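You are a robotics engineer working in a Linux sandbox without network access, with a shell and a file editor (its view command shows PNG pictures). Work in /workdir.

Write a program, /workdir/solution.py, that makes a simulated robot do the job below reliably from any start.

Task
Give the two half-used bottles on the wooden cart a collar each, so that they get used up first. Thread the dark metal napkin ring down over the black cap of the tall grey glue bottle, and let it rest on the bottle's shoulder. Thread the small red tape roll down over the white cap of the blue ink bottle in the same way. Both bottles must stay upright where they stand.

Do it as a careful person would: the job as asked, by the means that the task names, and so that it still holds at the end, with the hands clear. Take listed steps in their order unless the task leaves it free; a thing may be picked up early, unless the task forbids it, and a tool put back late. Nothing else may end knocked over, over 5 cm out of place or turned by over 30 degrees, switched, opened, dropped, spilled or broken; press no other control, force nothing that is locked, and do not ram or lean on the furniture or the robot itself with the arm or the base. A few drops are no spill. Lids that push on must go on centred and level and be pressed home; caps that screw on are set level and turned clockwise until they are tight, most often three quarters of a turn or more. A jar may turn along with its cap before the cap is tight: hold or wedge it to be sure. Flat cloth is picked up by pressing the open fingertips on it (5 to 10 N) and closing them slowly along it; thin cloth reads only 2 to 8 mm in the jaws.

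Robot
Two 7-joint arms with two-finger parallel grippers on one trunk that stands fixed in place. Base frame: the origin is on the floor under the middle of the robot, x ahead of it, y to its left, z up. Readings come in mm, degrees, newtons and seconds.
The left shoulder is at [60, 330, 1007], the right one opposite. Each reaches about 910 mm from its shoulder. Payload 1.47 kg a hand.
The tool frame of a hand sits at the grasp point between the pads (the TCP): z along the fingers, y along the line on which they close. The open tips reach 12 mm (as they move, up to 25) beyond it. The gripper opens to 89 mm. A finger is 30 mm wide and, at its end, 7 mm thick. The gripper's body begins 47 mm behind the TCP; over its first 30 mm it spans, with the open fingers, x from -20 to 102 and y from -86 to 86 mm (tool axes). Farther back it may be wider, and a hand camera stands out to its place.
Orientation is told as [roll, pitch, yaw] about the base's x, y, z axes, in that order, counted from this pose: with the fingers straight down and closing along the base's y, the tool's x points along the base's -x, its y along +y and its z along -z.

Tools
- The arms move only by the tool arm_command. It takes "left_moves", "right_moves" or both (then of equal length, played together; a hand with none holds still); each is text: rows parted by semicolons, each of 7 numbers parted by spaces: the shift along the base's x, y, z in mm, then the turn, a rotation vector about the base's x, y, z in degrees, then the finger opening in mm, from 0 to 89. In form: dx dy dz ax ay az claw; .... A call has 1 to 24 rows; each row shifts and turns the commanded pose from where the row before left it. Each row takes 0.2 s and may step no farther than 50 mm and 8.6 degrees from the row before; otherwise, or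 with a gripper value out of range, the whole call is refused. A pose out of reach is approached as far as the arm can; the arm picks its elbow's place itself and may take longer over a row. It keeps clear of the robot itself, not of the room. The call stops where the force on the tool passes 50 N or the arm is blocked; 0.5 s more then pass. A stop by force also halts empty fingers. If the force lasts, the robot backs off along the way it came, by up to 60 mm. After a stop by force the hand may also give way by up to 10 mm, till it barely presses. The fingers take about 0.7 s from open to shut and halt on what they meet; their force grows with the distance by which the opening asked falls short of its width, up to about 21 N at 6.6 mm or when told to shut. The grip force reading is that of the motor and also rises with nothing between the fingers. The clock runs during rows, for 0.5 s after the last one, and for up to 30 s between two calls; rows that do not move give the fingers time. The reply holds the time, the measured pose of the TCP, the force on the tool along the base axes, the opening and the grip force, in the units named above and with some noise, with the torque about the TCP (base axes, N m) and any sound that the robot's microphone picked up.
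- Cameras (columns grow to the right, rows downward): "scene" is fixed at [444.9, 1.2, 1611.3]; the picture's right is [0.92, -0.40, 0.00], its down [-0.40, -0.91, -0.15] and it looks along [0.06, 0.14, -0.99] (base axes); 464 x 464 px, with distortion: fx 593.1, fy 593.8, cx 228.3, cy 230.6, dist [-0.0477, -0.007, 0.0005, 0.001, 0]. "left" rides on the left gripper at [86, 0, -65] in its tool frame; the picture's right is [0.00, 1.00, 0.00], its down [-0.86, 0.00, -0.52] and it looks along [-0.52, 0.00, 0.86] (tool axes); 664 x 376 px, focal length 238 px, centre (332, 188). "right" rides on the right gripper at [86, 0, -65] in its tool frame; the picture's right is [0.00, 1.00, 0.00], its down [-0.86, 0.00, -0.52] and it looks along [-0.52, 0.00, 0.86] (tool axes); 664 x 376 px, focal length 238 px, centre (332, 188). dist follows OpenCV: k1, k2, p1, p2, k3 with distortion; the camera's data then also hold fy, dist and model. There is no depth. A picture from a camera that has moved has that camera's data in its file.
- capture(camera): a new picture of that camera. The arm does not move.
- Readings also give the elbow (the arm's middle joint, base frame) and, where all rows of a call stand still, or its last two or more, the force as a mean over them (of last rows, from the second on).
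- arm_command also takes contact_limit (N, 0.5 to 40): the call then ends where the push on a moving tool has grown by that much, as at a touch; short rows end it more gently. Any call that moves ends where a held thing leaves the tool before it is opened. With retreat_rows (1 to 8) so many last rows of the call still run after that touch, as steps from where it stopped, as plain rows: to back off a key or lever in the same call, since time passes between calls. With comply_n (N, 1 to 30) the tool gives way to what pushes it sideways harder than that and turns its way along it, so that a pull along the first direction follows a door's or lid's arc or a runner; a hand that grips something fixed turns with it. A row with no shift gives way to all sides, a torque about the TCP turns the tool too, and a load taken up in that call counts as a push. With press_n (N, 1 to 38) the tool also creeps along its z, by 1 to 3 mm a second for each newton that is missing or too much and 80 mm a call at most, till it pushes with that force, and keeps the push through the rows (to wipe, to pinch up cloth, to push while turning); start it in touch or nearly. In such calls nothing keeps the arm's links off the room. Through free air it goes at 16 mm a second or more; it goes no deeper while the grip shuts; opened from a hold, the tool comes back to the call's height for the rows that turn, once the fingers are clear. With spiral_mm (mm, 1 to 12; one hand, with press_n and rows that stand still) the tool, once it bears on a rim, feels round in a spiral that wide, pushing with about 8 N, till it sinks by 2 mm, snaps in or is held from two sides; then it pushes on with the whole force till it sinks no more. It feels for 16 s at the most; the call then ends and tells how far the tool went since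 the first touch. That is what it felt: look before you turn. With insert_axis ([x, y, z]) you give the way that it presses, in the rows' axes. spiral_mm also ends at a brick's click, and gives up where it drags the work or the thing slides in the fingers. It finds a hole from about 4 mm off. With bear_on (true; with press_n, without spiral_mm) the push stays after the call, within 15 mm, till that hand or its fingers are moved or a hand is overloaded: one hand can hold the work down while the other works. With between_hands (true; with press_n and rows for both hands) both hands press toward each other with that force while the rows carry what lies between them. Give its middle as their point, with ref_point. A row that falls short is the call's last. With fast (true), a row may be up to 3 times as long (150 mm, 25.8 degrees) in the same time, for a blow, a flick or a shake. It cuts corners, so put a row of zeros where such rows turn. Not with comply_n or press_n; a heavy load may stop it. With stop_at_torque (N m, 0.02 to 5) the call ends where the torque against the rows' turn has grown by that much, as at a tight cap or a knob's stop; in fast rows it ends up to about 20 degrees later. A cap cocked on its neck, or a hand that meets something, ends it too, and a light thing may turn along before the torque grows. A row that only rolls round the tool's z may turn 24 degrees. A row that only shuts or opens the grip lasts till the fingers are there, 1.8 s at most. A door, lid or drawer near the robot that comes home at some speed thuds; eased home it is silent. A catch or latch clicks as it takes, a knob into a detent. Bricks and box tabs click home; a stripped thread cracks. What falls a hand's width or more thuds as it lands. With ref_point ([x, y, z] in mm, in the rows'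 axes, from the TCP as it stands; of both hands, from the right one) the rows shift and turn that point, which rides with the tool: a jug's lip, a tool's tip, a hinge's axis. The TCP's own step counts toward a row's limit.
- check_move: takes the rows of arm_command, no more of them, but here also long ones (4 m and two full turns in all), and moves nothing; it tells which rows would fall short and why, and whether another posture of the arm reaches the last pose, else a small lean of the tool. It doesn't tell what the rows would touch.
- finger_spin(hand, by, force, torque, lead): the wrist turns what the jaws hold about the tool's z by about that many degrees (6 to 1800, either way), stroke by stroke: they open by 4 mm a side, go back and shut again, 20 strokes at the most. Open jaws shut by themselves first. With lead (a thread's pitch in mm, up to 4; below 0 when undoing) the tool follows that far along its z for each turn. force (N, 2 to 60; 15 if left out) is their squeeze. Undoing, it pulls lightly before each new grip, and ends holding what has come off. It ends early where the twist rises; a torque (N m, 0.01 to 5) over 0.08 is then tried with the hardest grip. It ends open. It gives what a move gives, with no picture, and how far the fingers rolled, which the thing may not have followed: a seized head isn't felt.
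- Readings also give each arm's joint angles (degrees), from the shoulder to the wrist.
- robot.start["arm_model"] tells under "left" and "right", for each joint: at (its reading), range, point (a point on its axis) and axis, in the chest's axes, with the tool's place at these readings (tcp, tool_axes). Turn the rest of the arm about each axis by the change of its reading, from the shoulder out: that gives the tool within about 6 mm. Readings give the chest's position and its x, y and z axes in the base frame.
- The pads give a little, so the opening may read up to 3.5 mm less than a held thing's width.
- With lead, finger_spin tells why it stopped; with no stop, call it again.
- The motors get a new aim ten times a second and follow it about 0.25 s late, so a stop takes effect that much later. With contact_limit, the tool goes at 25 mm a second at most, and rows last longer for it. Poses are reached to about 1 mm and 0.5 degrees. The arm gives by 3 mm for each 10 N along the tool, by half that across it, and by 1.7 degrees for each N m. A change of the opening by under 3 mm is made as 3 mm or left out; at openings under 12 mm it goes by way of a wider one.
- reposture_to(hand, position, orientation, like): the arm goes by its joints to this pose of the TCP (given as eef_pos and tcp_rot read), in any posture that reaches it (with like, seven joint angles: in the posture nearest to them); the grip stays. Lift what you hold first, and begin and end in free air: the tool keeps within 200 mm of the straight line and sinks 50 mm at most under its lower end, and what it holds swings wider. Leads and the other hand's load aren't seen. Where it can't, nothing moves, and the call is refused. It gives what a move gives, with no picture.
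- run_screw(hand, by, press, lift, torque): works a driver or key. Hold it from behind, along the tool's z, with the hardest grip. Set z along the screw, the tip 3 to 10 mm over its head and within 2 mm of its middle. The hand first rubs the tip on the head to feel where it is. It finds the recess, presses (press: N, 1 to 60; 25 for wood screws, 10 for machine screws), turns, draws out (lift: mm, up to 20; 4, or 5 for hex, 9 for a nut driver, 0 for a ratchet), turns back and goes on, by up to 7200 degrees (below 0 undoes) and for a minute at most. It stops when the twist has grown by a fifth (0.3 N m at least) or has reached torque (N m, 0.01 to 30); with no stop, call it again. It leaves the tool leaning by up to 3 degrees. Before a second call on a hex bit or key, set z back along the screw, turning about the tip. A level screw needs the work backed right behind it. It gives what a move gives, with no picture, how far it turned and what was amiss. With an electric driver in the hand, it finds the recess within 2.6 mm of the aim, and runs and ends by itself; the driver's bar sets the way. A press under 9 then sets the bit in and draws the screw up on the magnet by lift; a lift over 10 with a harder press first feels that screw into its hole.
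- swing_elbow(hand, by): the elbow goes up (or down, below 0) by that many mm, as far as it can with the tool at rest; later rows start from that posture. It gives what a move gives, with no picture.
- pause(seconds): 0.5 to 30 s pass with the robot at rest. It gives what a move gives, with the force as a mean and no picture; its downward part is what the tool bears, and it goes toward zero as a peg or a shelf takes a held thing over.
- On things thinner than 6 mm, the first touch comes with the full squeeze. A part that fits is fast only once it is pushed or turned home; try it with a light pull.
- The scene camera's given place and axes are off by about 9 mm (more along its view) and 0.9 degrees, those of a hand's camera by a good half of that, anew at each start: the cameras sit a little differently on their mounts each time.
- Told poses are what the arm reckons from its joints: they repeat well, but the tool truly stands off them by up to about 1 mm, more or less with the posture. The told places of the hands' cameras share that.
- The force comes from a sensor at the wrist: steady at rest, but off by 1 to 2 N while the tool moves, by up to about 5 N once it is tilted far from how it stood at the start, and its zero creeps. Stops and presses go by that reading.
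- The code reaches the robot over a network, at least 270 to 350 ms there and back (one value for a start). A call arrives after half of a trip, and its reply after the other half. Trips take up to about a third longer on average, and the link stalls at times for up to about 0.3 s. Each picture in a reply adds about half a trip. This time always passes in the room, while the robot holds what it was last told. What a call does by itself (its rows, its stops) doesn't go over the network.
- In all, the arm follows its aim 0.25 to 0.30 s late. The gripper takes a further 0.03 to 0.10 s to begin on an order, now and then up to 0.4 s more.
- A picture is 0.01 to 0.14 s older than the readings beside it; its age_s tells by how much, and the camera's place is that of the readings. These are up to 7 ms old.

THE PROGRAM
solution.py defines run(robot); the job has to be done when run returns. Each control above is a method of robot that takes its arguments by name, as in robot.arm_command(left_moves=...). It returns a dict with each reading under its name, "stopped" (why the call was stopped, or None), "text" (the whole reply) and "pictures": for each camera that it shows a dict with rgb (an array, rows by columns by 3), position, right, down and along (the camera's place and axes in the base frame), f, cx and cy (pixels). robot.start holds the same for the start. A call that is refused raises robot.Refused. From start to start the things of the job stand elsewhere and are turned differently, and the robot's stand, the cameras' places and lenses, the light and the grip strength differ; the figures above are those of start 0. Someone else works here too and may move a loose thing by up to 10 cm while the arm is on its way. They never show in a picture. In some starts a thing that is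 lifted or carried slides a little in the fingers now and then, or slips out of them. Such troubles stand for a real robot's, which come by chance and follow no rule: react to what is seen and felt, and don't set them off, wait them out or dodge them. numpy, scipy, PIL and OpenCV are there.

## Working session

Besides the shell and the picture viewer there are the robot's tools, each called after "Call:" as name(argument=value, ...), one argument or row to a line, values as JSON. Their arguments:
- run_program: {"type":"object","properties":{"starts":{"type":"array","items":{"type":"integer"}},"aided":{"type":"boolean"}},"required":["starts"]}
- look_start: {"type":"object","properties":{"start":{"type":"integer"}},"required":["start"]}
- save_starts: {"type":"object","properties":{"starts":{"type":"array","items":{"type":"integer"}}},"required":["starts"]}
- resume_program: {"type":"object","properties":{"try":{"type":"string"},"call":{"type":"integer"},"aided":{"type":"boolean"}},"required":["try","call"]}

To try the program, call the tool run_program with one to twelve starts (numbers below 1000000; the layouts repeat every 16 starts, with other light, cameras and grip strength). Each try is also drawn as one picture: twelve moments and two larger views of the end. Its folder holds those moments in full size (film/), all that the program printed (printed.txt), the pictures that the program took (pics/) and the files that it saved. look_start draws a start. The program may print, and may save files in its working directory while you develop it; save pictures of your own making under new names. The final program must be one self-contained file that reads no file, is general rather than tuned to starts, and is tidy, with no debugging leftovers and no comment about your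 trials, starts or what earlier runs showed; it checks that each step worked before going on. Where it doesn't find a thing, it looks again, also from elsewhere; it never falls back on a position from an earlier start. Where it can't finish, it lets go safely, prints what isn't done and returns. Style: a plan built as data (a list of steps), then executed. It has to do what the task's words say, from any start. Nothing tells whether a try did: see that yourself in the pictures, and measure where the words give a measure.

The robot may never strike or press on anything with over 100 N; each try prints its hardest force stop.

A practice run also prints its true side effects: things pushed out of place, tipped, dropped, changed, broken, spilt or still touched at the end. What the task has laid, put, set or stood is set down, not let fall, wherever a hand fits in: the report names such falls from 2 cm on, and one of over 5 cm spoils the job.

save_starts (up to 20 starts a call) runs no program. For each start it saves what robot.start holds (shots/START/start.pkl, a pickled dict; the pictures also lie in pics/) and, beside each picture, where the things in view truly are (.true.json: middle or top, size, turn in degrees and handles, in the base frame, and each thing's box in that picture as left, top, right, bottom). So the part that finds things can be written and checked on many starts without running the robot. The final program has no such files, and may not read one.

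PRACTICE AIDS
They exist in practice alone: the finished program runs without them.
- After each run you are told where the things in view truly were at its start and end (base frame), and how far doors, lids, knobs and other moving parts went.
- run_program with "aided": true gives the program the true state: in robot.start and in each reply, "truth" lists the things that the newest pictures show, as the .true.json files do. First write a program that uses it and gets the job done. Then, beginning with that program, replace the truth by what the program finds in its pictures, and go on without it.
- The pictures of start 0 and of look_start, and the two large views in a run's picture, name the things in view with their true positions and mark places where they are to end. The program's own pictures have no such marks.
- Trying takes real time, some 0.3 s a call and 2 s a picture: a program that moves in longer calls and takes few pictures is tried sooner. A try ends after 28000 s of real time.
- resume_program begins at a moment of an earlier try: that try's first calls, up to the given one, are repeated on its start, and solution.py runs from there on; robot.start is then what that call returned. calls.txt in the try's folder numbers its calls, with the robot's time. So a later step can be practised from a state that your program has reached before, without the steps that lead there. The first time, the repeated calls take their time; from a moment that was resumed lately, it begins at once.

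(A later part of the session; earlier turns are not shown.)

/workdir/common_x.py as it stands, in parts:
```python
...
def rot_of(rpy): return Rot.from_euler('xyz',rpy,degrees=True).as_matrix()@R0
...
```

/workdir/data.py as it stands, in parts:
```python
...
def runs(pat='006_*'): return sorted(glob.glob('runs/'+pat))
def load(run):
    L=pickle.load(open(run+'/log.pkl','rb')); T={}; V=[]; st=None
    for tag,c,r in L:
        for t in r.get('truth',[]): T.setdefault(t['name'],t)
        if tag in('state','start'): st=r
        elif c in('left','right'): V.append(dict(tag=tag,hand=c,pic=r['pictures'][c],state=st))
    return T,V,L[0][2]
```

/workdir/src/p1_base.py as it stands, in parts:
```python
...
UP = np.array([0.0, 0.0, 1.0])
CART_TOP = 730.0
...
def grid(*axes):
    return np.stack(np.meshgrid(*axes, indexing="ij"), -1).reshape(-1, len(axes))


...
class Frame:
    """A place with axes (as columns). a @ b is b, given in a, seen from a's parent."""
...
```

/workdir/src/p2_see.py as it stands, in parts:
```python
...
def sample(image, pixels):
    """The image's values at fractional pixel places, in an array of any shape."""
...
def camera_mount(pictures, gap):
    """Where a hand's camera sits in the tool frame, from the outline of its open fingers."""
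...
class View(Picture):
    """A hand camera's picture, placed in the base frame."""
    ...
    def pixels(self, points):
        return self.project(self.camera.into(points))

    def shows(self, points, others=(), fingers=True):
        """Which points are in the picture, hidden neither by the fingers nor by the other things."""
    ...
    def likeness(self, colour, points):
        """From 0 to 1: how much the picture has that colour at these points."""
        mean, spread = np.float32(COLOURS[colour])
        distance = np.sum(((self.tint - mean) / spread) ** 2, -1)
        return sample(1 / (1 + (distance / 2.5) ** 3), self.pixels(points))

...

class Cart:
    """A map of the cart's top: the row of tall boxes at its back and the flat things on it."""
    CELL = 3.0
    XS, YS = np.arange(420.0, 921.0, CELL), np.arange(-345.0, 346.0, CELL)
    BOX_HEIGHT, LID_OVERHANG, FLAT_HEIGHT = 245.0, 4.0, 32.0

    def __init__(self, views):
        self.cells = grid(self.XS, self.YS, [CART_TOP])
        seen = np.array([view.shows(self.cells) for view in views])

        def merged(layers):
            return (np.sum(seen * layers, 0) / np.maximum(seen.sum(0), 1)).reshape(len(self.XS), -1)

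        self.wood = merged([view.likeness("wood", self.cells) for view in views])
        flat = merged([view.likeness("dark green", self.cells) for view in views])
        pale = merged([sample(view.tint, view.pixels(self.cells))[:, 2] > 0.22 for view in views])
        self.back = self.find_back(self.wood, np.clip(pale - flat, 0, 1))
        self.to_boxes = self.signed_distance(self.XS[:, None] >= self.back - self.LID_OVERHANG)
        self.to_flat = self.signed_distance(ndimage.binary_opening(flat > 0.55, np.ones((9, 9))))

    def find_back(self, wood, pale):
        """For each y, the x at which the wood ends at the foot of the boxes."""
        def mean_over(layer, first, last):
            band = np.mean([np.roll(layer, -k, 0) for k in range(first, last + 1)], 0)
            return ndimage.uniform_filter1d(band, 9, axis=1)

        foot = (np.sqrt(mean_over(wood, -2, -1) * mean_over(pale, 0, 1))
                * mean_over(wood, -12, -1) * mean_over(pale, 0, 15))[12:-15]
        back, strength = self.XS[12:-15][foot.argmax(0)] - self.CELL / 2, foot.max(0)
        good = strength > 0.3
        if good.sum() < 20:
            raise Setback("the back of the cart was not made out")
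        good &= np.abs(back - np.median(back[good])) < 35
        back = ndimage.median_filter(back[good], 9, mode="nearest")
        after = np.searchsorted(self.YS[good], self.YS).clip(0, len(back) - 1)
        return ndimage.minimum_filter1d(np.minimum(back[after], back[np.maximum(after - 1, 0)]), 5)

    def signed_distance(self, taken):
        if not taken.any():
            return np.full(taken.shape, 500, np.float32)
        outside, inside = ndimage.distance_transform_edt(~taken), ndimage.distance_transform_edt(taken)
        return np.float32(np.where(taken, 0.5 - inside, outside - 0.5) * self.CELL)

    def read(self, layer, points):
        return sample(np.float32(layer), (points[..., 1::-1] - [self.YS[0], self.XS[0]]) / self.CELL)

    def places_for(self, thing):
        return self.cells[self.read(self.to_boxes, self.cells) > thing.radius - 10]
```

```bash
cd /workdir && cat src/p3_find.py tsee.py data.py common_x.py mont.py crop.py summ.py
```

```text
# ---------------------------------------------------------------- finding things

ON_CART = (8, 8, 0.3, 0, 0, 0)


def find_upright(view, thing, cart, others, expected=None):
    """The frame of a thing that stands upright anywhere on the cart, or None."""
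    feet = cart.places_for(thing)
    feet = feet[view.within(view.pixels(feet + thing.height / 2 * UP))]
    match = view.colour_match(thing, feet) if len(feet) else np.zeros(1)
    guesses = [expected] if expected else []
    while len(guesses) < 4 and match.max() > 0.4:
        guesses.append(Frame(feet[match.argmax()]))
        match = match * (np.linalg.norm(feet - guesses[-1].at, axis=1) > 9)
    best, best_score = None, 0.0
    for guess in guesses:
        frame, support = view.locate(thing, Frame(np.append(guess.at[:2], CART_TOP)), ON_CART, others)
        colour, share = view.colour_match(thing, frame.at[None])[0], view.edges(thing, frame, others)[2]
        if support > 0.55 and colour > 0.5 and share > 0.5 and support * colour * share ** 0.5 > best_score:
            best, best_score = frame, support * colour * share ** 0.5
    return best
import sys,time
from data import *
class Setback(Exception): pass
exec(''.join(open('src/'+f).read() for f in('p1_base.py','p2_see.py','p3_find.py')))
np.set_printoptions(suppress=True,linewidth=200,precision=2)
TH=dict(zip(NAMES,[NAPKIN_RING,GLUE_BOTTLE,TAPE_ROLL,INK_BOTTLE]))
maps=[]; st={}; t0=time.time(); nv=0
for r in runs():
    T,V,S=load(r); FR={n:Frame(np.r_[T[n]['centre'][:2],730.]) for n in NAMES}
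    b=T['flat gift bag']['centre']; dx,dy=round((b[0]-572)/50)*50,round((b[1]+321)/50)*50
    for h in('left','right'):
        vs=[v for v in V if v['hand']==h]
        m,sup=camera_mount([v['pic'] for v in vs[:3]],vs[0]['state'][h+'_finger_gap'])
        W=[View(v['pic'],Frame(np.array(v['state'][h+'_eef_pos']),rot_of(v['state'][h+'_tcp_rot'])),v['state'][h+'_finger_gap'],m) for v in vs]
        G=grid(np.arange(590,710,6.),np.arange(-150,150,6.),[730.])
        wood=np.median(np.vstack([sample(w.tint,w.pixels(G[w.shows(G)])) for w in W[:3]]),0)
        for w in W: w.tint-=wood
        c=Cart(W[:3]); true=np.where(c.YS>19+dy,711.5,734)+dx; e=(c.back-true)
        print(r[-7:],h[0],'mount sup %.2f'%sup,'wall err',e[(c.YS>-200+dy)&(c.YS<-20+dy)].min(),e[(c.YS>30+dy)].min(),e.max(),end=' ')
        if h=='left': maps.append(np.dstack([c.wood,c.to_flat<0,c.to_boxes<0]))
        for k,w in enumerate(W):
            nv+=1
            for n in NAMES:
                oth=[(TH[m],FR[m]) for m in NAMES if m!=n]; sh=w.edges(TH[n],FR[n],oth)[2]
                f=find_upright(w,TH[n],c,[] if k==0 else oth)
                if f is None:
                    if sh>.6:
                        g,s=w.locate(TH[n],FR[n],ON_CART,oth); print('MISS',k,n[:4],'%.2f %.2f %.2f'%(sh,s,w.colour_match(TH[n],g.at[None])[0]),end='; ')
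                elif np.linalg.norm(f.at-FR[n].at)>4.5: print('WRONG',k,n[:4],f.at-FR[n].at,'%.2f %.2f %.2f'%(sh,w.locate(TH[n],f,ON_CART,oth)[1],w.colour_match(TH[n],f.at[None])[0]),end='; ')
                else: st.setdefault(n,[]).append((w.locate(TH[n],f,ON_CART,oth)[1],w.colour_match(TH[n],f.at[None])[0]))
        print()
for n,s in st.items(): print(n,len(s),np.percentile(s,[0,10,50],axis=0).T.tolist().__repr__()[:0],np.percentile(s,[0,10,50],axis=0).T.ravel())
print((time.time()-t0)/nv)
cv2.imwrite('m.png',(np.vstack([np.hstack(maps[:4]),np.hstack(maps[4:8])])*255).astype(np.uint8)[...,::-1])
import pickle,glob,os,numpy as np
from common_x import rot_of
NAMES=['napkin ring','glue bottle','paper tape roll','ink bottle']
def runs(pat='006_*'): return sorted(glob.glob('runs/'+pat))
def load(run):
    L=pickle.load(open(run+'/log.pkl','rb')); T={}; V=[]; st=None
    for tag,c,r in L:
        for t in r.get('truth',[]): T.setdefault(t['name'],t)
        if tag in('state','start'): st=r
        elif c in('left','right'): V.append(dict(tag=tag,hand=c,pic=r['pictures'][c],state=st))
    return T,V,L[0][2]
import numpy as np, pickle, time
from scipy.spatial.transform import Rotation as Rot
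R0=np.diag([-1.,1,-1])
def rot_of(rpy): return Rot.from_euler('xyz',rpy,degrees=True).as_matrix()@R0
class H:
    def __init__(s,robot):
        s.r=robot; s.last=robot.start; s.log=[]
    def pose(s,h): return np.array(s.last[h+'_eef_pos']),rot_of(s.last[h+'_tcp_rot'])
    def go(s,h,p,R=None,gap=89,still=0,**k):
        p0,Rn=s.pose(h)
        if R is None: R=Rn
        d=np.array(p,float)-p0; rv=Rot.from_matrix(R@Rn.T).as_rotvec(degrees=True)
        n=max(1,int(np.ceil(max(np.linalg.norm(d)/45,np.linalg.norm(rv)/8))))
        rows=[' '.join('%.3f'%v for v in [*(d/n),*(rv/n),gap])]*n+['0 0 0 0 0 0 %.1f'%gap]*still
        for i in range(0,len(rows),24):
            t=time.time()
            s.last=s.r.arm_command(**{h+'_moves':';'.join(rows[i:i+24])},**k)
        print('go',h,np.round(p,1),'->',s.last[h+'_eef_pos'],s.last[h+'_tcp_rot'],s.last['stopped'],list(s.last.get('pictures',{})),s.last['time_s'],s.last[h+'_ft_force'],s.last[h+'_finger_gap'],s.last[h+'_joint angles'])
        return s.last
    def cap(s,c,tag=''):
        r=s.r.capture(camera=c); s.log.append((tag,c,r)); return r
    def save(s): pickle.dump(s.log,open('log.pkl','wb'))
def truth(r): return {t['name']:t for t in (r['truth']['things'] if isinstance(r['truth'],dict) else r['truth'])}
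import sys
from PIL import Image, ImageDraw
out=sys.argv[1]; cols=int(sys.argv[2]); fs=sys.argv[3:]
ims=[Image.open(f).convert('RGB') for f in fs]
w=max(i.width for i in ims); h=max(i.height for i in ims)
W=Image.new('RGB',(w*cols,h*((len(ims)+cols-1)//cols)))
for k,(i,f) in enumerate(zip(ims,fs)):
    ImageDraw.Draw(i).text((3,3),f[-24:],fill=(255,255,0)); W.paste(i,((k%cols)*w,(k//cols)*h))
W.save(out)
import sys,cv2,numpy as np
# crop.py out cols size scale gamma file:u:v ...
out,cols,sz,sc,g=sys.argv[1],int(sys.argv[2]),int(sys.argv[3]),float(sys.argv[4]),float(sys.argv[5])
ims=[]
for a in sys.argv[6:]:
    f,u,v=a.split(':'); im=cv2.getRectSubPix(cv2.imread(f),(sz,sz),(int(u)-.5,int(v)-.5))
    im=(255*(im/255)**g).astype(np.uint8); ims.append(cv2.resize(im,None,fx=sc,fy=sc,interpolation=cv2.INTER_CUBIC))
while len(ims)%cols: ims.append(ims[0]*0)
cv2.imwrite(out,np.vstack([np.hstack(ims[i:i+cols]) for i in range(0,len(ims),cols)]))
import pickle,json,sys,glob,os
ids=sorted(int(os.path.basename(p)) for p in glob.glob('shots/*'))
for s in ids:
    d=pickle.load(open(f'shots/{s}/start.pkl','rb'))
    T={}
    seen={}
    for c in ['scene','left','right']:
        for t in json.load(open(f'shots/{s}/pics/000_{c}.true.json'))['things']:
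            T[t['name']]=t
            if 'box' in t: seen.setdefault(t['name'],[]).append(c[0])
    print(s,'L',d['left_eef_pos'],d['left_tcp_rot'],'R',d['right_eef_pos'],d['right_tcp_rot'],'cam',d['pictures']['scene']['position'],d['pictures']['scene']['f'],d['pictures']['left']['f'],d['pictures']['scene']['rgb'].shape,d['pictures']['left']['rgb'].shape)
    for n in ['napkin ring','glue bottle','paper tape roll','ink bottle','card box']:
        t=T.get(n)
        if t: print('    ',n,t['centre'],t['size'],t['yaw'],t['foot_top_z'],seen.get(n))
    print('    others',[k for k in T if k not in ['napkin ring','glue bottle','paper tape roll','ink bottle','card box']])
```

```bash
cd /workdir && sed -i 's/return ndimage.uniform_filter1d(band, 9, axis=1)/return ndimage.uniform_filter1d(band, 9, axis=1).clip(0)/' src/p2_see.py && time python tsee.py; python summ.py | grep -v others | cut -c1-110 | grep -v "card box"
```

```text
_start1 l mount sup 1.00 wall err -1.5 -9.0 -1.5 MISS 1 napk 0.87 0.80 0.49; MISS 3 napk 0.66 0.91 0.38; 
_start1 r mount sup 1.00 wall err -202.5 -180.0 -150.0 MISS 0 napk 0.88 0.79 0.46; MISS 0 glue 0.93 0.89 0.90; MISS 0 pape 0.74 0.96 0.59; MISS 0 ink  1.00 0.96 0.90; MISS 1 napk 1.00 0.73 0.56; MISS 1 glue 1.00 0.93 0.92; MISS 1 pape 1.00 0.93 0.91; MISS 1 ink  1.00 0.99 0.91; MISS 2 napk 1.00 0.75 0.55; MISS 2 glue 1.00 0.94 0.92; MISS 2 pape 1.00 0.93 0.91; MISS 2 ink  1.00 0.96 0.90; MISS 3 napk 1.00 0.90 0.59; MISS 3 glue 1.00 0.91 0.92; MISS 3 pape 1.00 0.94 0.90; MISS 3 ink  1.00 0.99 0.90; MISS 4 glue 1.00 0.83 0.89; MISS 4 ink  1.00 0.98 0.88; 
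start10 l mount sup 1.00 wall err -0.5 -8.0 2.5 
start10 r mount sup 0.99 wall err -0.5 -14.0 5.5 
start13 l mount sup 1.00 wall err -2.5 -10.0 -2.5 
start13 r mount sup 1.00 wall err -2.5 -13.0 -2.5 
start15 l mount sup 1.00 wall err -3.5 -5.0 -0.5 
start15 r mount sup 0.98 wall err -24.5 -5.0 -0.5 
_start3 l mount sup 1.00 wall err -1.5 -15.0 -1.5 
_start3 r mount sup 0.95 wall err -1.5 -30.0 -1.5 MISS 4 pape 0.77 1.00 0.48; 
_start5 l mount sup 1.00 wall err 0.5 -4.0 0.5 MISS 3 glue 1.00 0.89 0.75; 
_start5 r mount sup 0.99 wall err -23.5 -10.0 -4.0 
_start6 l mount sup 0.99 wall err -59.5 -7.0 0.5 MISS 1 ink  1.00 0.99 0.90; MISS 2 ink  1.00 0.98 0.91; MISS 4 ink  0.81 0.99 0.64; 
_start6 r mount sup 1.00 wall err -59.5 -13.0 -2.5 MISS 0 ink  1.00 0.98 0.91; MISS 1 ink  1.00 0.96 0.88; MISS 2 ink  1.00 0.97 0.86; MISS 3 ink  1.00 0.92 0.79; MISS 4 ink  1.00 0.97 0.88; 
_start9 l mount sup 1.00 wall err -1.5 -9.0 -1.5 MISS 3 glue 0.91 0.94 0.85; WRONG 4 glue [4.48 1.18 0.05] 1.00 0.96 0.89; WRONG 4 ink  [ 6.39 -2.19  0.22] 0.77 0.95 0.80; 
_start9 r mount sup 0.99 wall err -1.5 -36.0 -1.5 
napkin ring 69  [0.64 0.72 0.83 0.58 0.68 0.86]
glue bottle 66  [0.79 0.88 0.97 0.63 0.84 0.91]
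paper tape roll 67  [0.75 0.87 0.92 0.56 0.81 0.88]
ink bottle 54  [0.82 0.87 0.97 0.62 0.85 0.89]
1.274924248456955
0 L [390.4, 248.0, 1060.6] [0.0, -0.1, 0.0] R [447.2, -118.1, 1005.6] [0.0, 0.0, -0.1] cam [4.4490e+02 1.2000e
     napkin ring [533.0, 117.0, 739.0] [36.0, 34.0, 18.0] -58.0 [730.0, 748.0] ['s', 'l', 'r']
     glue bottle [611.0, 37.0, 792.0] [42.0, 40.0, 125.0] -18.0 [730.0, 855.0] ['s', 'l', 'r']
     paper tape roll [598.0, 129.0, 737.0] [44.0, 44.0, 15.0] -105.0 [730.0, 745.0] ['s', 'l', 'r']
     ink bottle [674.0, 132.0, 777.0] [34.0, 32.0, 95.0] -91.0 [730.0, 825.0] ['s', 'l', 'r']
1 L [411.8, 210.8, 1019.9] [0.0, 0.0, 0.0] R [441.3, -216.2, 1001.0] [0.0, -0.1, -0.1] cam [ 740.2   42.4 1640
     napkin ring [734.0, -104.0, 739.0] [36.0, 34.0, 18.0] 120.0 [730.0, 748.0] ['s', 'l', 'r']
     glue bottle [669.0, 71.0, 792.0] [42.0, 40.0, 125.0] -85.0 [730.0, 855.0] ['s', 'l', 'r']
     paper tape roll [703.0, 147.0, 737.0] [44.0, 44.0, 15.0] -160.0 [730.0, 745.0] ['s', 'l', 'r']
     ink bottle [651.0, -88.0, 777.0] [34.0, 32.0, 95.0] -175.0 [730.0, 825.0] ['s', 'l', 'r']
2 L [457.5, 257.0, 999.1] [0.0, 0.0, -0.1] R [448.6, -117.1, 1027.6] [0.0, -0.1, -0.2] cam [ 508.1  119.  1644
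     napkin ring [704.0, 111.0, 739.0] [36.0, 34.0, 18.0] 111.0 [730.0, 748.0] ['s', 'l', 'r']
     glue bottle [670.0, -58.0, 792.0] [42.0, 40.0, 125.0] -71.0 [730.0, 855.0] ['s', 'l', 'r']
     paper tape roll [556.0, 98.0, 737.0] [44.0, 44.0, 15.0] -9.0 [730.0, 745.0] ['s', 'l', 'r']
     ink bottle [568.0, 12.0, 777.0] [34.0, 32.0, 95.0] -27.0 [730.0, 825.0] ['s', 'l', 'r']
3 L [459.0, 185.0, 996.7] [0.0, 0.0, 0.1] R [357.8, -159.8, 1103.1] [0.0, 0.0, 0.0] cam [ 501.8  -93.  1681.4]
     napkin ring [664.0, -109.0, 739.0] [36.0, 34.0, 18.0] 9.0 [730.0, 748.0] ['s', 'l', 'r']
     glue bottle [723.0, 48.0, 792.0] [42.0, 40.0, 125.0] -49.0 [730.0, 855.0] ['s', 'l', 'r']
     paper tape roll [717.0, 186.0, 737.0] [44.0, 44.0, 15.0] -168.0 [730.0, 745.0] ['s', 'l', 'r']
     ink bottle [723.0, -163.0, 777.0] [34.0, 32.0, 95.0] -98.0 [730.0, 825.0] ['s', 'l', 'r']
4 L [422.2, 190.8, 1043.0] [0.0, -0.1, 0.0] R [437.6, -150.6, 1026.0] [0.0, 0.0, 0.0] cam [ 549.9   97.6 1643.
     napkin ring [594.0, 86.0, 739.0] [36.0, 34.0, 18.0] 28.0 [730.0, 748.0] ['s', 'l', 'r']
     glue bottle [532.0, 161.0, 792.0] [42.0, 40.0, 125.0] 107.0 [730.0, 855.0] ['s', 'l', 'r']
     paper tape roll [516.0, -30.0, 737.0] [44.0, 44.0, 15.0] -4.0 [730.0, 745.0] ['s', 'l', 'r']
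     ink bottle [670.0, -130.0, 777.0] [34.0, 32.0, 95.0] -130.0 [730.0, 825.0] ['s', 'l', 'r']
5 L [425.7, 182.3, 1053.6] [0.0, 0.0, 0.0] R [354.6, -601.1, 1084.1] [0.0, 0.0, 0.0] cam [ 822.1 -361.4 1765.8
     napkin ring [746.0, -139.0, 739.0] [36.0, 34.0, 18.0] -118.0 [730.0, 748.0] ['s', 'l', 'r']
     glue bottle [701.0, 70.0, 792.0] [42.0, 40.0, 125.0] 75.0 [730.0, 855.0] ['s', 'l', 'r']
     paper tape roll [708.0, -38.0, 737.0] [44.0, 44.0, 15.0] -3.0 [730.0, 745.0] ['s', 'l', 'r']
     ink bottle [561.0, 124.0, 777.0] [34.0, 32.0, 95.0] 54.0 [730.0, 825.0] ['s', 'l']
6 L [394.5, 242.2, 1091.4] [0.0, 0.0, 0.0] R [442.9, -135.0, 1013.8] [0.1, 0.0, -0.1] cam [ 698.8  314.  1600.
     napkin ring [680.0, 42.0, 739.0] [36.0, 34.0, 18.0] -146.0 [730.0, 748.0] ['s', 'l']
     glue bottle [607.0, -4.0, 792.0] [42.0, 40.0, 125.0] 103.0 [730.0, 855.0] ['s', 'l', 'r']
     paper tape roll [621.0, 234.0, 737.0] [44.0, 44.0, 15.0] -59.0 [730.0, 745.0] ['s', 'l', 'r']
     ink bottle [743.0, -35.0, 777.0] [34.0, 32.0, 95.0] 29.0 [730.0, 825.0] ['s', 'r']
7 L [436.5, 153.8, 1025.5] [0.0, 0.0, 0.0] R [361.9, -150.8, 1082.3] [0.1, -0.1, -0.2] cam [ 327.7  -83.6 1603
     napkin ring [555.0, -94.0, 739.0] [36.0, 34.0, 18.0] -106.0 [730.0, 748.0] ['s', 'l', 'r']
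     glue bottle [658.0, 84.0, 792.0] [42.0, 40.0, 125.0] 106.0 [730.0, 855.0] ['s', 'l', 'r']
     paper tape roll [554.0, 120.0, 737.0] [44.0, 44.0, 15.0] -84.0 [730.0, 745.0] ['s', 'l', 'r']
     ink bottle [730.0, -64.0, 777.0] [34.0, 32.0, 95.0] -67.0 [730.0, 825.0] ['s', 'l', 'r']
8 L [404.9, 223.8, 1038.0] [0.0, 0.0, -0.1] R [442.3, -137.1, 1007.0] [0.0, 0.0, 0.0] cam [ 466.6  240.6 1625.
     napkin ring [654.0, -142.0, 739.0] [36.0, 34.0, 18.0] -21.0 [730.0, 748.0] ['s', 'l', 'r']
     glue bottle [547.0, 41.0, 792.0] [42.0, 40.0, 125.0] -178.0 [730.0, 855.0] ['s', 'l', 'r']
     paper tape roll [612.0, 42.0, 737.0] [44.0, 44.0, 15.0] 143.0 [730.0, 745.0] ['s', 'l', 'r']
     ink bottle [694.0, 189.0, 777.0] [34.0, 32.0, 95.0] 21.0 [730.0, 825.0] ['s', 'l', 'r']
9 L [347.4, 181.6, 1102.3] [0.0, 0.1, 0.0] R [446.4, -122.8, 1016.0] [0.1, -0.1, 0.0] cam [ 643.9   36.3 1693.
     napkin ring [742.0, 38.0, 739.0] [36.0, 34.0, 18.0] -15.0 [730.0, 748.0] ['s', 'l', 'r']
     glue bottle [755.0, 163.0, 792.0] [42.0, 40.0, 125.0] 145.0 [730.0, 855.0] ['s', 'l', 'r']
     paper tape roll [610.0, 180.0, 737.0] [44.0, 44.0, 15.0] 170.0 [730.0, 745.0] ['s', 'l', 'r']
     ink bottle [776.0, -177.0, 777.0] [34.0, 32.0, 95.0] 179.0 [730.0, 825.0] ['s', 'r']
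10 L [408.8, 218.1, 1062.4] [-0.1, -0.2, 0.0] R [440.2, -143.8, 1066.8] [0.0, -0.1, -0.1] cam [ 558.3   -6.9 1
     napkin ring [624.0, 14.0, 739.0] [36.0, 34.0, 18.0] 9.0 [730.0, 748.0] ['s', 'l', 'r']
     glue bottle [520.0, 129.0, 792.0] [42.0, 40.0, 125.0] 114.0 [730.0, 855.0] ['s', 'l', 'r']
     paper tape roll [590.0, 234.0, 737.0] [44.0, 44.0, 15.0] 112.0 [730.0, 745.0] ['s', 'l', 'r']
     ink bottle [505.0, 15.0, 777.0] [34.0, 32.0, 95.0] 130.0 [730.0, 825.0] ['s', 'l', 'r']
11 L [428.4, 175.3, 1000.0] [0.1, 0.0, -0.1] R [368.2, -133.5, 1094.5] [0.0, 0.0, 0.0] cam [ 729.9 -192.9 1589
     napkin ring [729.0, -58.0, 739.0] [36.0, 34.0, 18.0] 87.0 [730.0, 748.0] ['s', 'r']
     glue bottle [650.0, 142.0, 792.0] [42.0, 40.0, 125.0] 9.0 [730.0, 855.0] ['s', 'l', 'r']
     paper tape roll [561.0, 6.0, 737.0] [44.0, 44.0, 15.0] -33.0 [730.0, 745.0] ['s', 'l', 'r']
     ink bottle [625.0, -4.0, 777.0] [34.0, 32.0, 95.0] 169.0 [730.0, 825.0] ['s', 'l', 'r']
12 L [405.3, 223.0, 1071.1] [0.0, 0.0, 0.0] R [421.2, -191.4, 1052.9] [0.0, -0.1, -0.1] cam [ 761.9  -41.2 197
     napkin ring [658.0, -128.0, 739.0] [36.0, 34.0, 18.0] -13.0 [730.0, 748.0] ['s', 'l', 'r']
     glue bottle [508.0, -81.0, 792.0] [42.0, 40.0, 125.0] 118.0 [730.0, 855.0] ['s', 'l', 'r']
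     paper tape roll [511.0, 178.0, 737.0] [44.0, 44.0, 15.0] -147.0 [730.0, 745.0] ['s', 'l', 'r']
     ink bottle [493.0, 51.0, 777.0] [34.0, 32.0, 95.0] -122.0 [730.0, 825.0] ['s', 'l', 'r']
13 L [383.3, 79.1, 1093.2] [0.0, 0.0, -0.1] R [538.7, -259.0, 1001.3] [0.0, -0.1, -0.1] cam [ 343.2 -198.5 160
     napkin ring [585.0, -160.0, 739.0] [36.0, 34.0, 18.0] 78.0 [730.0, 748.0] ['s', 'l', 'r']
     glue bottle [661.0, -169.0, 792.0] [42.0, 40.0, 125.0] 27.0 [730.0, 855.0] ['s', 'l', 'r']
     paper tape roll [572.0, -9.0, 737.0] [44.0, 44.0, 15.0] 87.0 [730.0, 745.0] ['s', 'l', 'r']
     ink bottle [665.0, -6.0, 777.0] [34.0, 32.0, 95.0] -111.0 [730.0, 825.0] ['s', 'l', 'r']
14 L [403.5, 227.0, 1091.1] [0.0, 0.0, -0.1] R [418.9, -197.1, 1010.4] [0.0, 0.0, 0.0] cam [ 759.4  135.  1645
     napkin ring [671.0, -24.0, 739.0] [36.0, 34.0, 18.0] -141.0 [730.0, 748.0] ['s', 'l', 'r']
     glue bottle [741.0, -96.0, 792.0] [42.0, 40.0, 125.0] -26.0 [730.0, 855.0] ['s', 'l', 'r']
     paper tape roll [622.0, 57.0, 737.0] [44.0, 44.0, 15.0] -65.0 [730.0, 745.0] ['s', 'l', 'r']
     ink bottle [711.0, 190.0, 777.0] [34.0, 32.0, 95.0] 134.0 [730.0, 825.0] ['s', 'l', 'r']
15 L [371.8, 123.4, 1087.5] [0.0, 0.0, -0.1] R [424.0, -271.3, 1041.1] [-0.2, 0.0, -0.1] cam [ 488.7  -17.8 16
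     napkin ring [617.0, -159.0, 739.0] [36.0, 34.0, 18.0] 145.0 [730.0, 748.0] ['s', 'l', 'r']
     glue bottle [629.0, -88.0, 792.0] [42.0, 40.0, 125.0] 0.0 [730.0, 855.0] ['s', 'l', 'r']
     paper tape roll [643.0, -13.0, 737.0] [44.0, 44.0, 15.0] 89.0 [730.0, 745.0] ['s', 'l', 'r']
     ink bottle [527.0, 25.0, 777.0] [34.0, 32.0, 95.0] 3.0 [730.0, 825.0] ['s', 'l', 'r']
real	1m42.660s
user	1m37.965s
sys	0m1.993s
```

```bash
cd /workdir && python -c "
import cv2
m=cv2.imread('m.png'); cv2.imwrite('m2.png',cv2.resize(m,None,fx=1.5,fy=1.5))
from data import *
ims=[]
for s in (1,6):
    T,V,S=load('runs/006_start%d'%s)
    vs=[v for v in V if v['hand']=='right']
    ims.append(np.hstack([vs[0]['pic']['rgb'],vs[2]['pic']['rgb']]))
w=max(i.shape[1] for i in ims)
cv2.imwrite('m_hand.png',np.vstack([np.pad(i,((0,0),(0,w-i.shape[1]),(0,0))) for i in ims])[...,::-1])
"
```

```text
(no output)
```

View /workdir/m2.png

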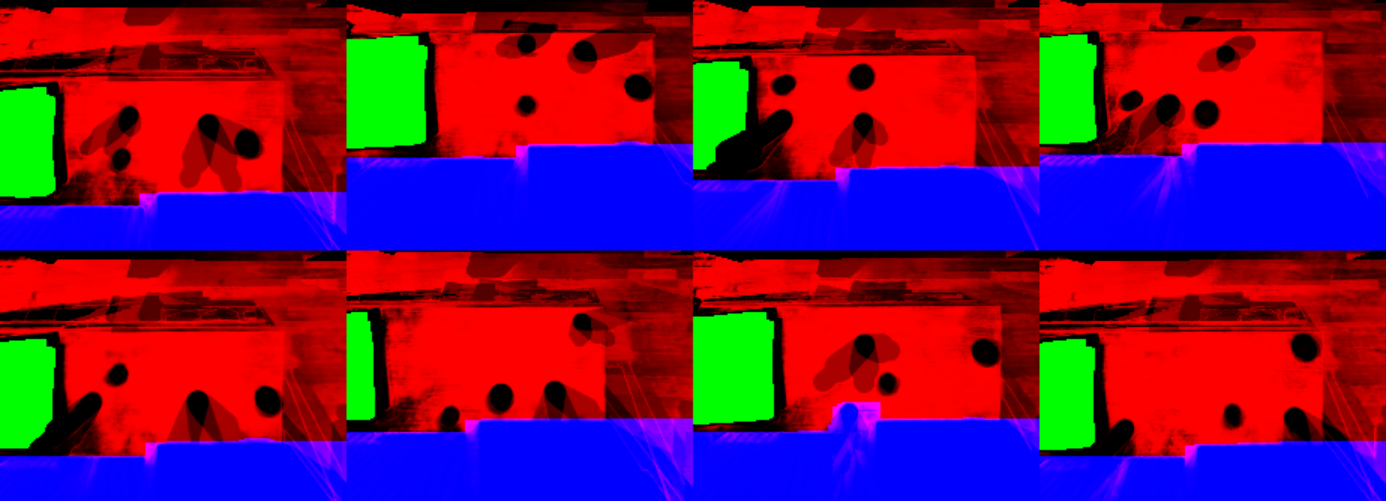

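View /workdir/m_hand.png

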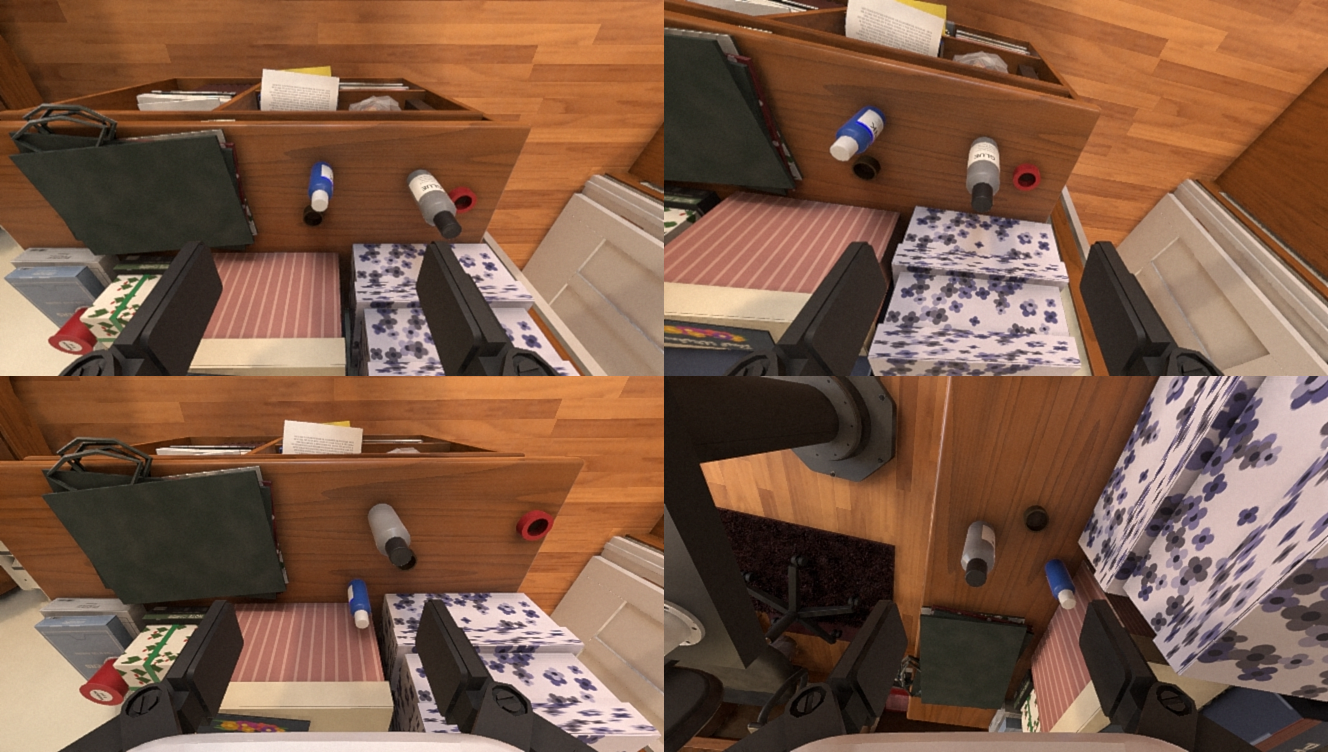

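```bash
cd /workdir && df -h . | tail -1 && python - <<'EOF'
import re
s=open('src/p2_see.py').read()
i=s.index('class Cart:')
s=s[:i]+'''class Cart:
    """A map of the cart's top: the row of tall boxes at its back and the flat bags on it."""
    CELL = 3.0
    XS, YS = np.arange(420.0, 961.0, CELL), np.arange(-345.0, 346.0, CELL)
    BOX_HEIGHT, LID_OVERHANG, BAG_HEIGHT, BAG_EDGE = 240.0, 4.0, 30.0, 8.0

    def __init__(self, views):
        self.cells = grid(self.XS, self.YS, [CART_TOP])

        def merged(measure, height=0.0):
            points = self.cells + height * UP
            seen = np.array([view.shows(points) for view in views])
            total = np.sum(seen * [measure(view, points) for view in views], 0)
            return ((total + 0.05) / (seen.sum(0) + 0.1)).reshape(len(self.XS), -1)

        self.wood = merged(lambda view, points: view.likeness("wood", points))
        pale = merged(lambda view, points: (sample(view.tint, view.pixels(points))[:, 2] > 0.22)
                      * (1 - view.likeness("dark green", points)))
        bags = merged(lambda view, points: view.likeness("dark green", points), self.BAG_HEIGHT)
        self.back = self.find_back(pale)
        self.to_boxes = self.signed_distance(self.XS[:, None] >= self.back - self.LID_OVERHANG)
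        self.to_bags = self.signed_distance(ndimage.binary_opening(bags > 0.6, np.ones((15, 15)))) - self.BAG_EDGE

    def find_back(self, pale):
        """For each y, the x at which the wood ends at the foot of the boxes: a line with few steps."""
        def mean_over(layer, first, last):
            padded = np.pad(layer, ((40, 40), (0, 0)), mode="edge")
            return np.mean([padded[40 + k:40 + k + len(layer)] for k in range(first, last + 1)], 0)

        foot = (np.sqrt(mean_over(self.wood, -2, -1) * mean_over(pale, 0, 1))
                * mean_over(self.wood, -12, -1) * mean_over(pale * (1 - self.wood), 0, 40) ** 2).T
        jumps = np.abs(self.XS[:, None] - self.XS)
        price = np.minimum(0.25 * jumps, 1.0 + 0.04 * jumps)
        totals = [foot[0]]
        for column in foot[1:]:
            totals.append(column + np.max(totals[-1] - price, 1))
        line = [totals[-1].argmax()]
        for total in totals[-2::-1]:
            line.append(np.argmax(total - price[line[-1]]))
        if totals[-1].max() < 12:
            raise Setback("the boxes at the back of the cart were not made out")
        return ndimage.minimum_filter1d(self.XS[line[::-1]] - self.CELL / 2, 7)

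    def signed_distance(self, taken):
        if not taken.any():
            return np.full(taken.shape, 500.0)
        outside, inside = ndimage.distance_transform_edt(~taken), ndimage.distance_transform_edt(taken)
        return np.where(taken, 0.5 - inside, outside - 0.5) * self.CELL

    def read(self, layer, points):
        return sample(np.float32(layer), (points[..., 1::-1] - [self.YS[0], self.XS[0]]) / self.CELL)

    def places_for(self, thing):
        return self.cells[self.read(self.to_boxes, self.cells) > thing.radius - 10]

    def room(self, points):
        """How far the nearest of the points stays from the boxes and the bags."""
        height = points[:, 2] - CART_TOP
        return min(np.maximum(self.read(self.to_boxes, points), height - self.BOX_HEIGHT).min(),
                   np.maximum(self.read(self.to_bags, points), height - self.BAG_HEIGHT).min())
'''
open('src/p2_see.py','w').write(s)
EOF
cat > tcart.py <<'EOF'
import sys,time
from data import *
class Setback(Exception): pass
exec(''.join(open('src/'+f).read() for f in('p1_base.py','p2_see.py')))
np.set_printoptions(suppress=True,linewidth=200,precision=1)
maps=[]
for r in runs():
    T,V,S=load(r)
    b=T['flat gift bag']['centre']; dx,dy=round((b[0]-572)/50)*50,round((b[1]+321)/50)*50
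    for h in('left','right'):
        vs=[v for v in V if v['hand']==h]
        m,sup=camera_mount([v['pic'] for v in vs[:3]],vs[0]['state'][h+'_finger_gap'])
        W=[View(v['pic'],Frame(np.array(v['state'][h+'_eef_pos']),rot_of(v['state'][h+'_tcp_rot'])),v['state'][h+'_finger_gap'],m) for v in vs[:3]]
        G=grid(np.arange(590,710,6.),np.arange(-150,150,6.),[730.])
        wood=np.median(np.vstack([sample(w.tint,w.pixels(G[w.shows(G)])) for w in W[:3]]),0)
        for w in W: w.tint-=wood
        t=time.time(); c=Cart(W[:3]); true=np.where(c.YS>15+dy,711.5,734)+dx; e=(c.back-true)
        ys=np.array([-200,-150,-100,-50,-10,10,20,50,100,150,200,250,290])
        be=[c.YS[c.to_bags[np.searchsorted(c.XS,x+dx)]<0].max(initial=-999)-dy for x in(520,560,600,640,680)]
        print(r[-7:],h[0],np.interp(ys+dy,c.YS,e),'bags',np.array(be),'%.1f'%(time.time()-t))
EOF
python tcart.py
```

```text
/dev/vda        252G  1.7G   80G   3% /
_start1 l [ -1.5  -1.5  -1.5  -1.5  -1.5 -28.5  -6.   -6.   -6.   -6.   -6.   -6.   -6. ] bags [-154. -157. -157. -154. -157.] 0.2
_start1 r [ 19.5  -1.5  -1.5  -1.5  -1.5 -28.5  -6.   -6.   -6.   -6.   -9.   -9.   -9. ] bags [-166. -160. -157. -154. -157.] 0.2
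start10 l [ 17.5   2.5   2.5   2.5   2.5 -24.5  -2.   -2.   -2.   -2.   -5.   -4.   -2. ] bags [-165. -162. -159. -156. -156.] 0.2
start10 r [  5.5  -0.5  -0.5  -0.5  -0.5 -24.5  -2.   -2.   -2.   -5.  -14.   -5.   -5. ] bags [-159. -159. -156. -153. -153.] 0.2
start13 l [ 15.5  -2.5  -2.5  -2.5  -2.5 -26.5  -4.   -4.   -7.   -7.   -7.   -7.   -7. ] bags [-160. -157. -157. -199. -223.] 0.2
start13 r [ 12.5  -2.5  -2.5  -2.5  -2.5 -26.5  -4.   -7.   -7.   -7.   -7.   -7.   -7. ] bags [-157. -157. -160. -193. -220.] 0.2
start15 l [ 11.5  -0.5  -0.5  -0.5  -0.5 -18.5  -5.   -5.   -5.   -5.   -5.   -5.   -5. ] bags [-151. -154. -154. -151. -154.] 0.2
start15 r [ 14.5  -0.5  -0.5  -0.5  -0.5 -24.5  -2.   -5.   -5.   -5.   -5.   -5.   -5. ] bags [-157. -160. -157. -154. -154.] 0.2
_start3 l [ -1.5  -1.5  -1.5  -1.5  -1.5 -28.5  -6.   -6.   -6.   -9.  -12.  -12.  -12. ] bags [-160. -154. -154. -157. -190.] 0.2
_start3 r [ -1.5  -1.5  -1.5  -1.5  -1.5 -28.5  -6.   -6.   -6.   -9.  -21.  -21.  -21. ] bags [-160. -157. -157. -160. -169.] 0.2
_start5 l [  0.5   0.5   0.5   0.5   0.5 -26.5  -4.   -4.   -4.   -4.   -4.   -4.   -4. ] bags [-161. -155. -155. -152. -155.] 0.2
_start5 r [  0.5   0.5   0.5   0.5   0.5 -26.5  -4.   -4.   -7.   -7.   -7.   -4.   -4. ] bags [-164. -161. -155. -152. -152.] 0.2
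_start6 l [ 15.5  -2.5  -2.5 -59.5 -37.5 -26.5  -4.   -4.   -4.   -4.   -4.   -4.   -4. ] bags [-165. -159. -156. -153. -156.] 0.2
_start6 r [  9.5  -2.5  -2.5 -59.5 -59.5 -26.5  -4.   -4.   -4.   -7.   -7.   -7.   -7. ] bags [-159. -159. -156. -153. -156.] 0.2
_start9 l [-76.5 -76.5  -1.5  -1.5  -1.5 -17.5  -3.   -3.   -6.   -6.  -78.  -56.  -48. ] bags [-160. -157. -154. -151. -151.] 0.2
_start9 r [ -1.5  -1.5  -1.5  -1.5  -1.5 -25.5  -3.   -6.   -6.   -6.  -78.  -49.  -39. ] bags [-157. -157. -151. -151. -157.] 0.2
```

```bash
cd /workdir && python - <<'EOF'
s=open('src/p2_see.py').read()
s=s.replace("price = np.minimum(0.25 * jumps, 1.0 + 0.04 * jumps)","price = np.minimum(0.6 * jumps, 3.0 + 0.17 * jumps)")
s=s.replace("BOX_HEIGHT, LID_OVERHANG, BAG_HEIGHT, BAG_EDGE = 240.0, 4.0, 30.0, 8.0","BOX_HEIGHT, LID_OVERHANG, BAG_HEIGHT = 240.0, 3.0, 30.0")
s=s.replace("""        self.to_bags = self.signed_distance(ndimage.binary_opening(bags > 0.6, np.ones((15, 15)))) - self.BAG_EDGE
""","""        self.to_bags = self.signed_distance(self.largest_patch(ndimage.binary_opening(bags > 0.6, np.ones((15, 15)))))
""")
s=s.replace("""    def signed_distance(self""","""    @staticmethod
    def largest_patch(mask):
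        patch = np.zeros(mask.shape, np.uint8)
        contours = cv2.findContours(np.uint8(mask), cv2.RETR_EXTERNAL, cv2.CHAIN_APPROX_SIMPLE)[0]
        if contours:
            cv2.fillConvexPoly(patch, cv2.convexHull(max(contours, key=cv2.contourArea)), 1)
        return patch > 0

    def signed_distance(self""")
open('src/p2_see.py','w').write(s)
EOF
python tcart.py
```

```text
_start1 l [ -1.5  -1.5  -1.5  -1.5  -1.5 -28.5  -6.   -6.   -6.   -6.   -6.   -6.   -6. ] bags [-163. -163. -163. -163. -172.] 0.2
_start1 r [ -1.5  -1.5  -1.5  -1.5  -1.5 -28.5  -6.   -6.   -6.   -6.   -6.   -6.   -6. ] bags [-172. -169. -166. -163. -172.] 0.2
start10 l [  2.5   2.5   2.5   2.5   2.5 -24.5  -2.   -2.   -2.   -2.   -2.   -2.   -2. ] bags [-171. -168. -168. -165. -165.] 0.2
start10 r [  2.5  -0.5  -0.5  -0.5  -0.5 -24.5  -2.   -2.   -2.   -5.   -5.   -5.   -5. ] bags [-168. -165. -162. -162. -168.] 0.2
start13 l [ -2.5  -2.5  -2.5  -2.5  -2.5 -26.5  -4.   -4.   -7.   -7.   -7.   -7.   -7. ] bags [-169. -166. -166. -193. -232.] 0.2
start13 r [ -2.5  -2.5  -2.5  -2.5  -2.5 -29.5  -7.   -7.   -7.   -7.   -7.   -7.   -7. ] bags [-166. -166. -169. -190. -226.] 0.2
start15 l [ -0.5  -0.5  -0.5  -0.5  -0.5 -18.5  -5.   -5.   -5.   -5.   -5.   -5.   -5. ] bags [-160. -160. -160. -160. -169.] 0.2
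start15 r [  2.5   2.5   2.5   2.5   2.5 -27.5  -5.   -5.   -5.   -5.   -5.   -5.   -5. ] bags [-166. -166. -163. -163. -169.] 0.2
_start3 l [ -1.5  -1.5  -1.5  -1.5  -1.5 -28.5  -6.   -6.   -6.   -9.   -9.   -9.   -9. ] bags [-166. -163. -163. -166. -202.] 0.2
_start3 r [ -1.5  -1.5  -1.5  -1.5  -1.5 -28.5  -6.   -6.   -6.   -9.  -21.  -21.  -21. ] bags [-169. -166. -166. -169. -181.] 0.2
_start5 l [  0.5   0.5   0.5   0.5   0.5 -26.5  -4.   -4.   -4.   -4.   -4.   -4.   -4. ] bags [-170. -164. -161. -161. -170.] 0.2
_start5 r [  0.5   0.5   0.5   0.5   0.5 -26.5  -4.   -4.   -4.   -4.   -4.   -4.   -4. ] bags [-170. -167. -164. -161. -170.] 0.2
_start6 l [ -2.5  -2.5  -2.5  -2.5  -2.5 -10.5  -4.   -4.   -4.   -4.   -4.   -4.   -4. ] bags [-171. -168. -165. -162. -174.] 0.2
_start6 r [ -2.5  -2.5  -2.5  -2.5  -2.5 -26.5  -4.   -4.   -4.   -7.   -7.   -7.   -7. ] bags [-168. -165. -162. -162. -174.] 0.2
_start9 l [ -1.5  -1.5  -1.5  -1.5  -1.5 -17.5  -3.   -3.   -6.   -6.   -6.   -6.   -6. ] bags [-166. -166. -160. -160. -166.] 0.2
_start9 r [ -1.5  -1.5  -1.5  -1.5  -1.5 -19.5  -6.   -6.   -6.   -6.   -6.   -6.   -6. ] bags [-166. -163. -160. -160. -175.] 0.2
```

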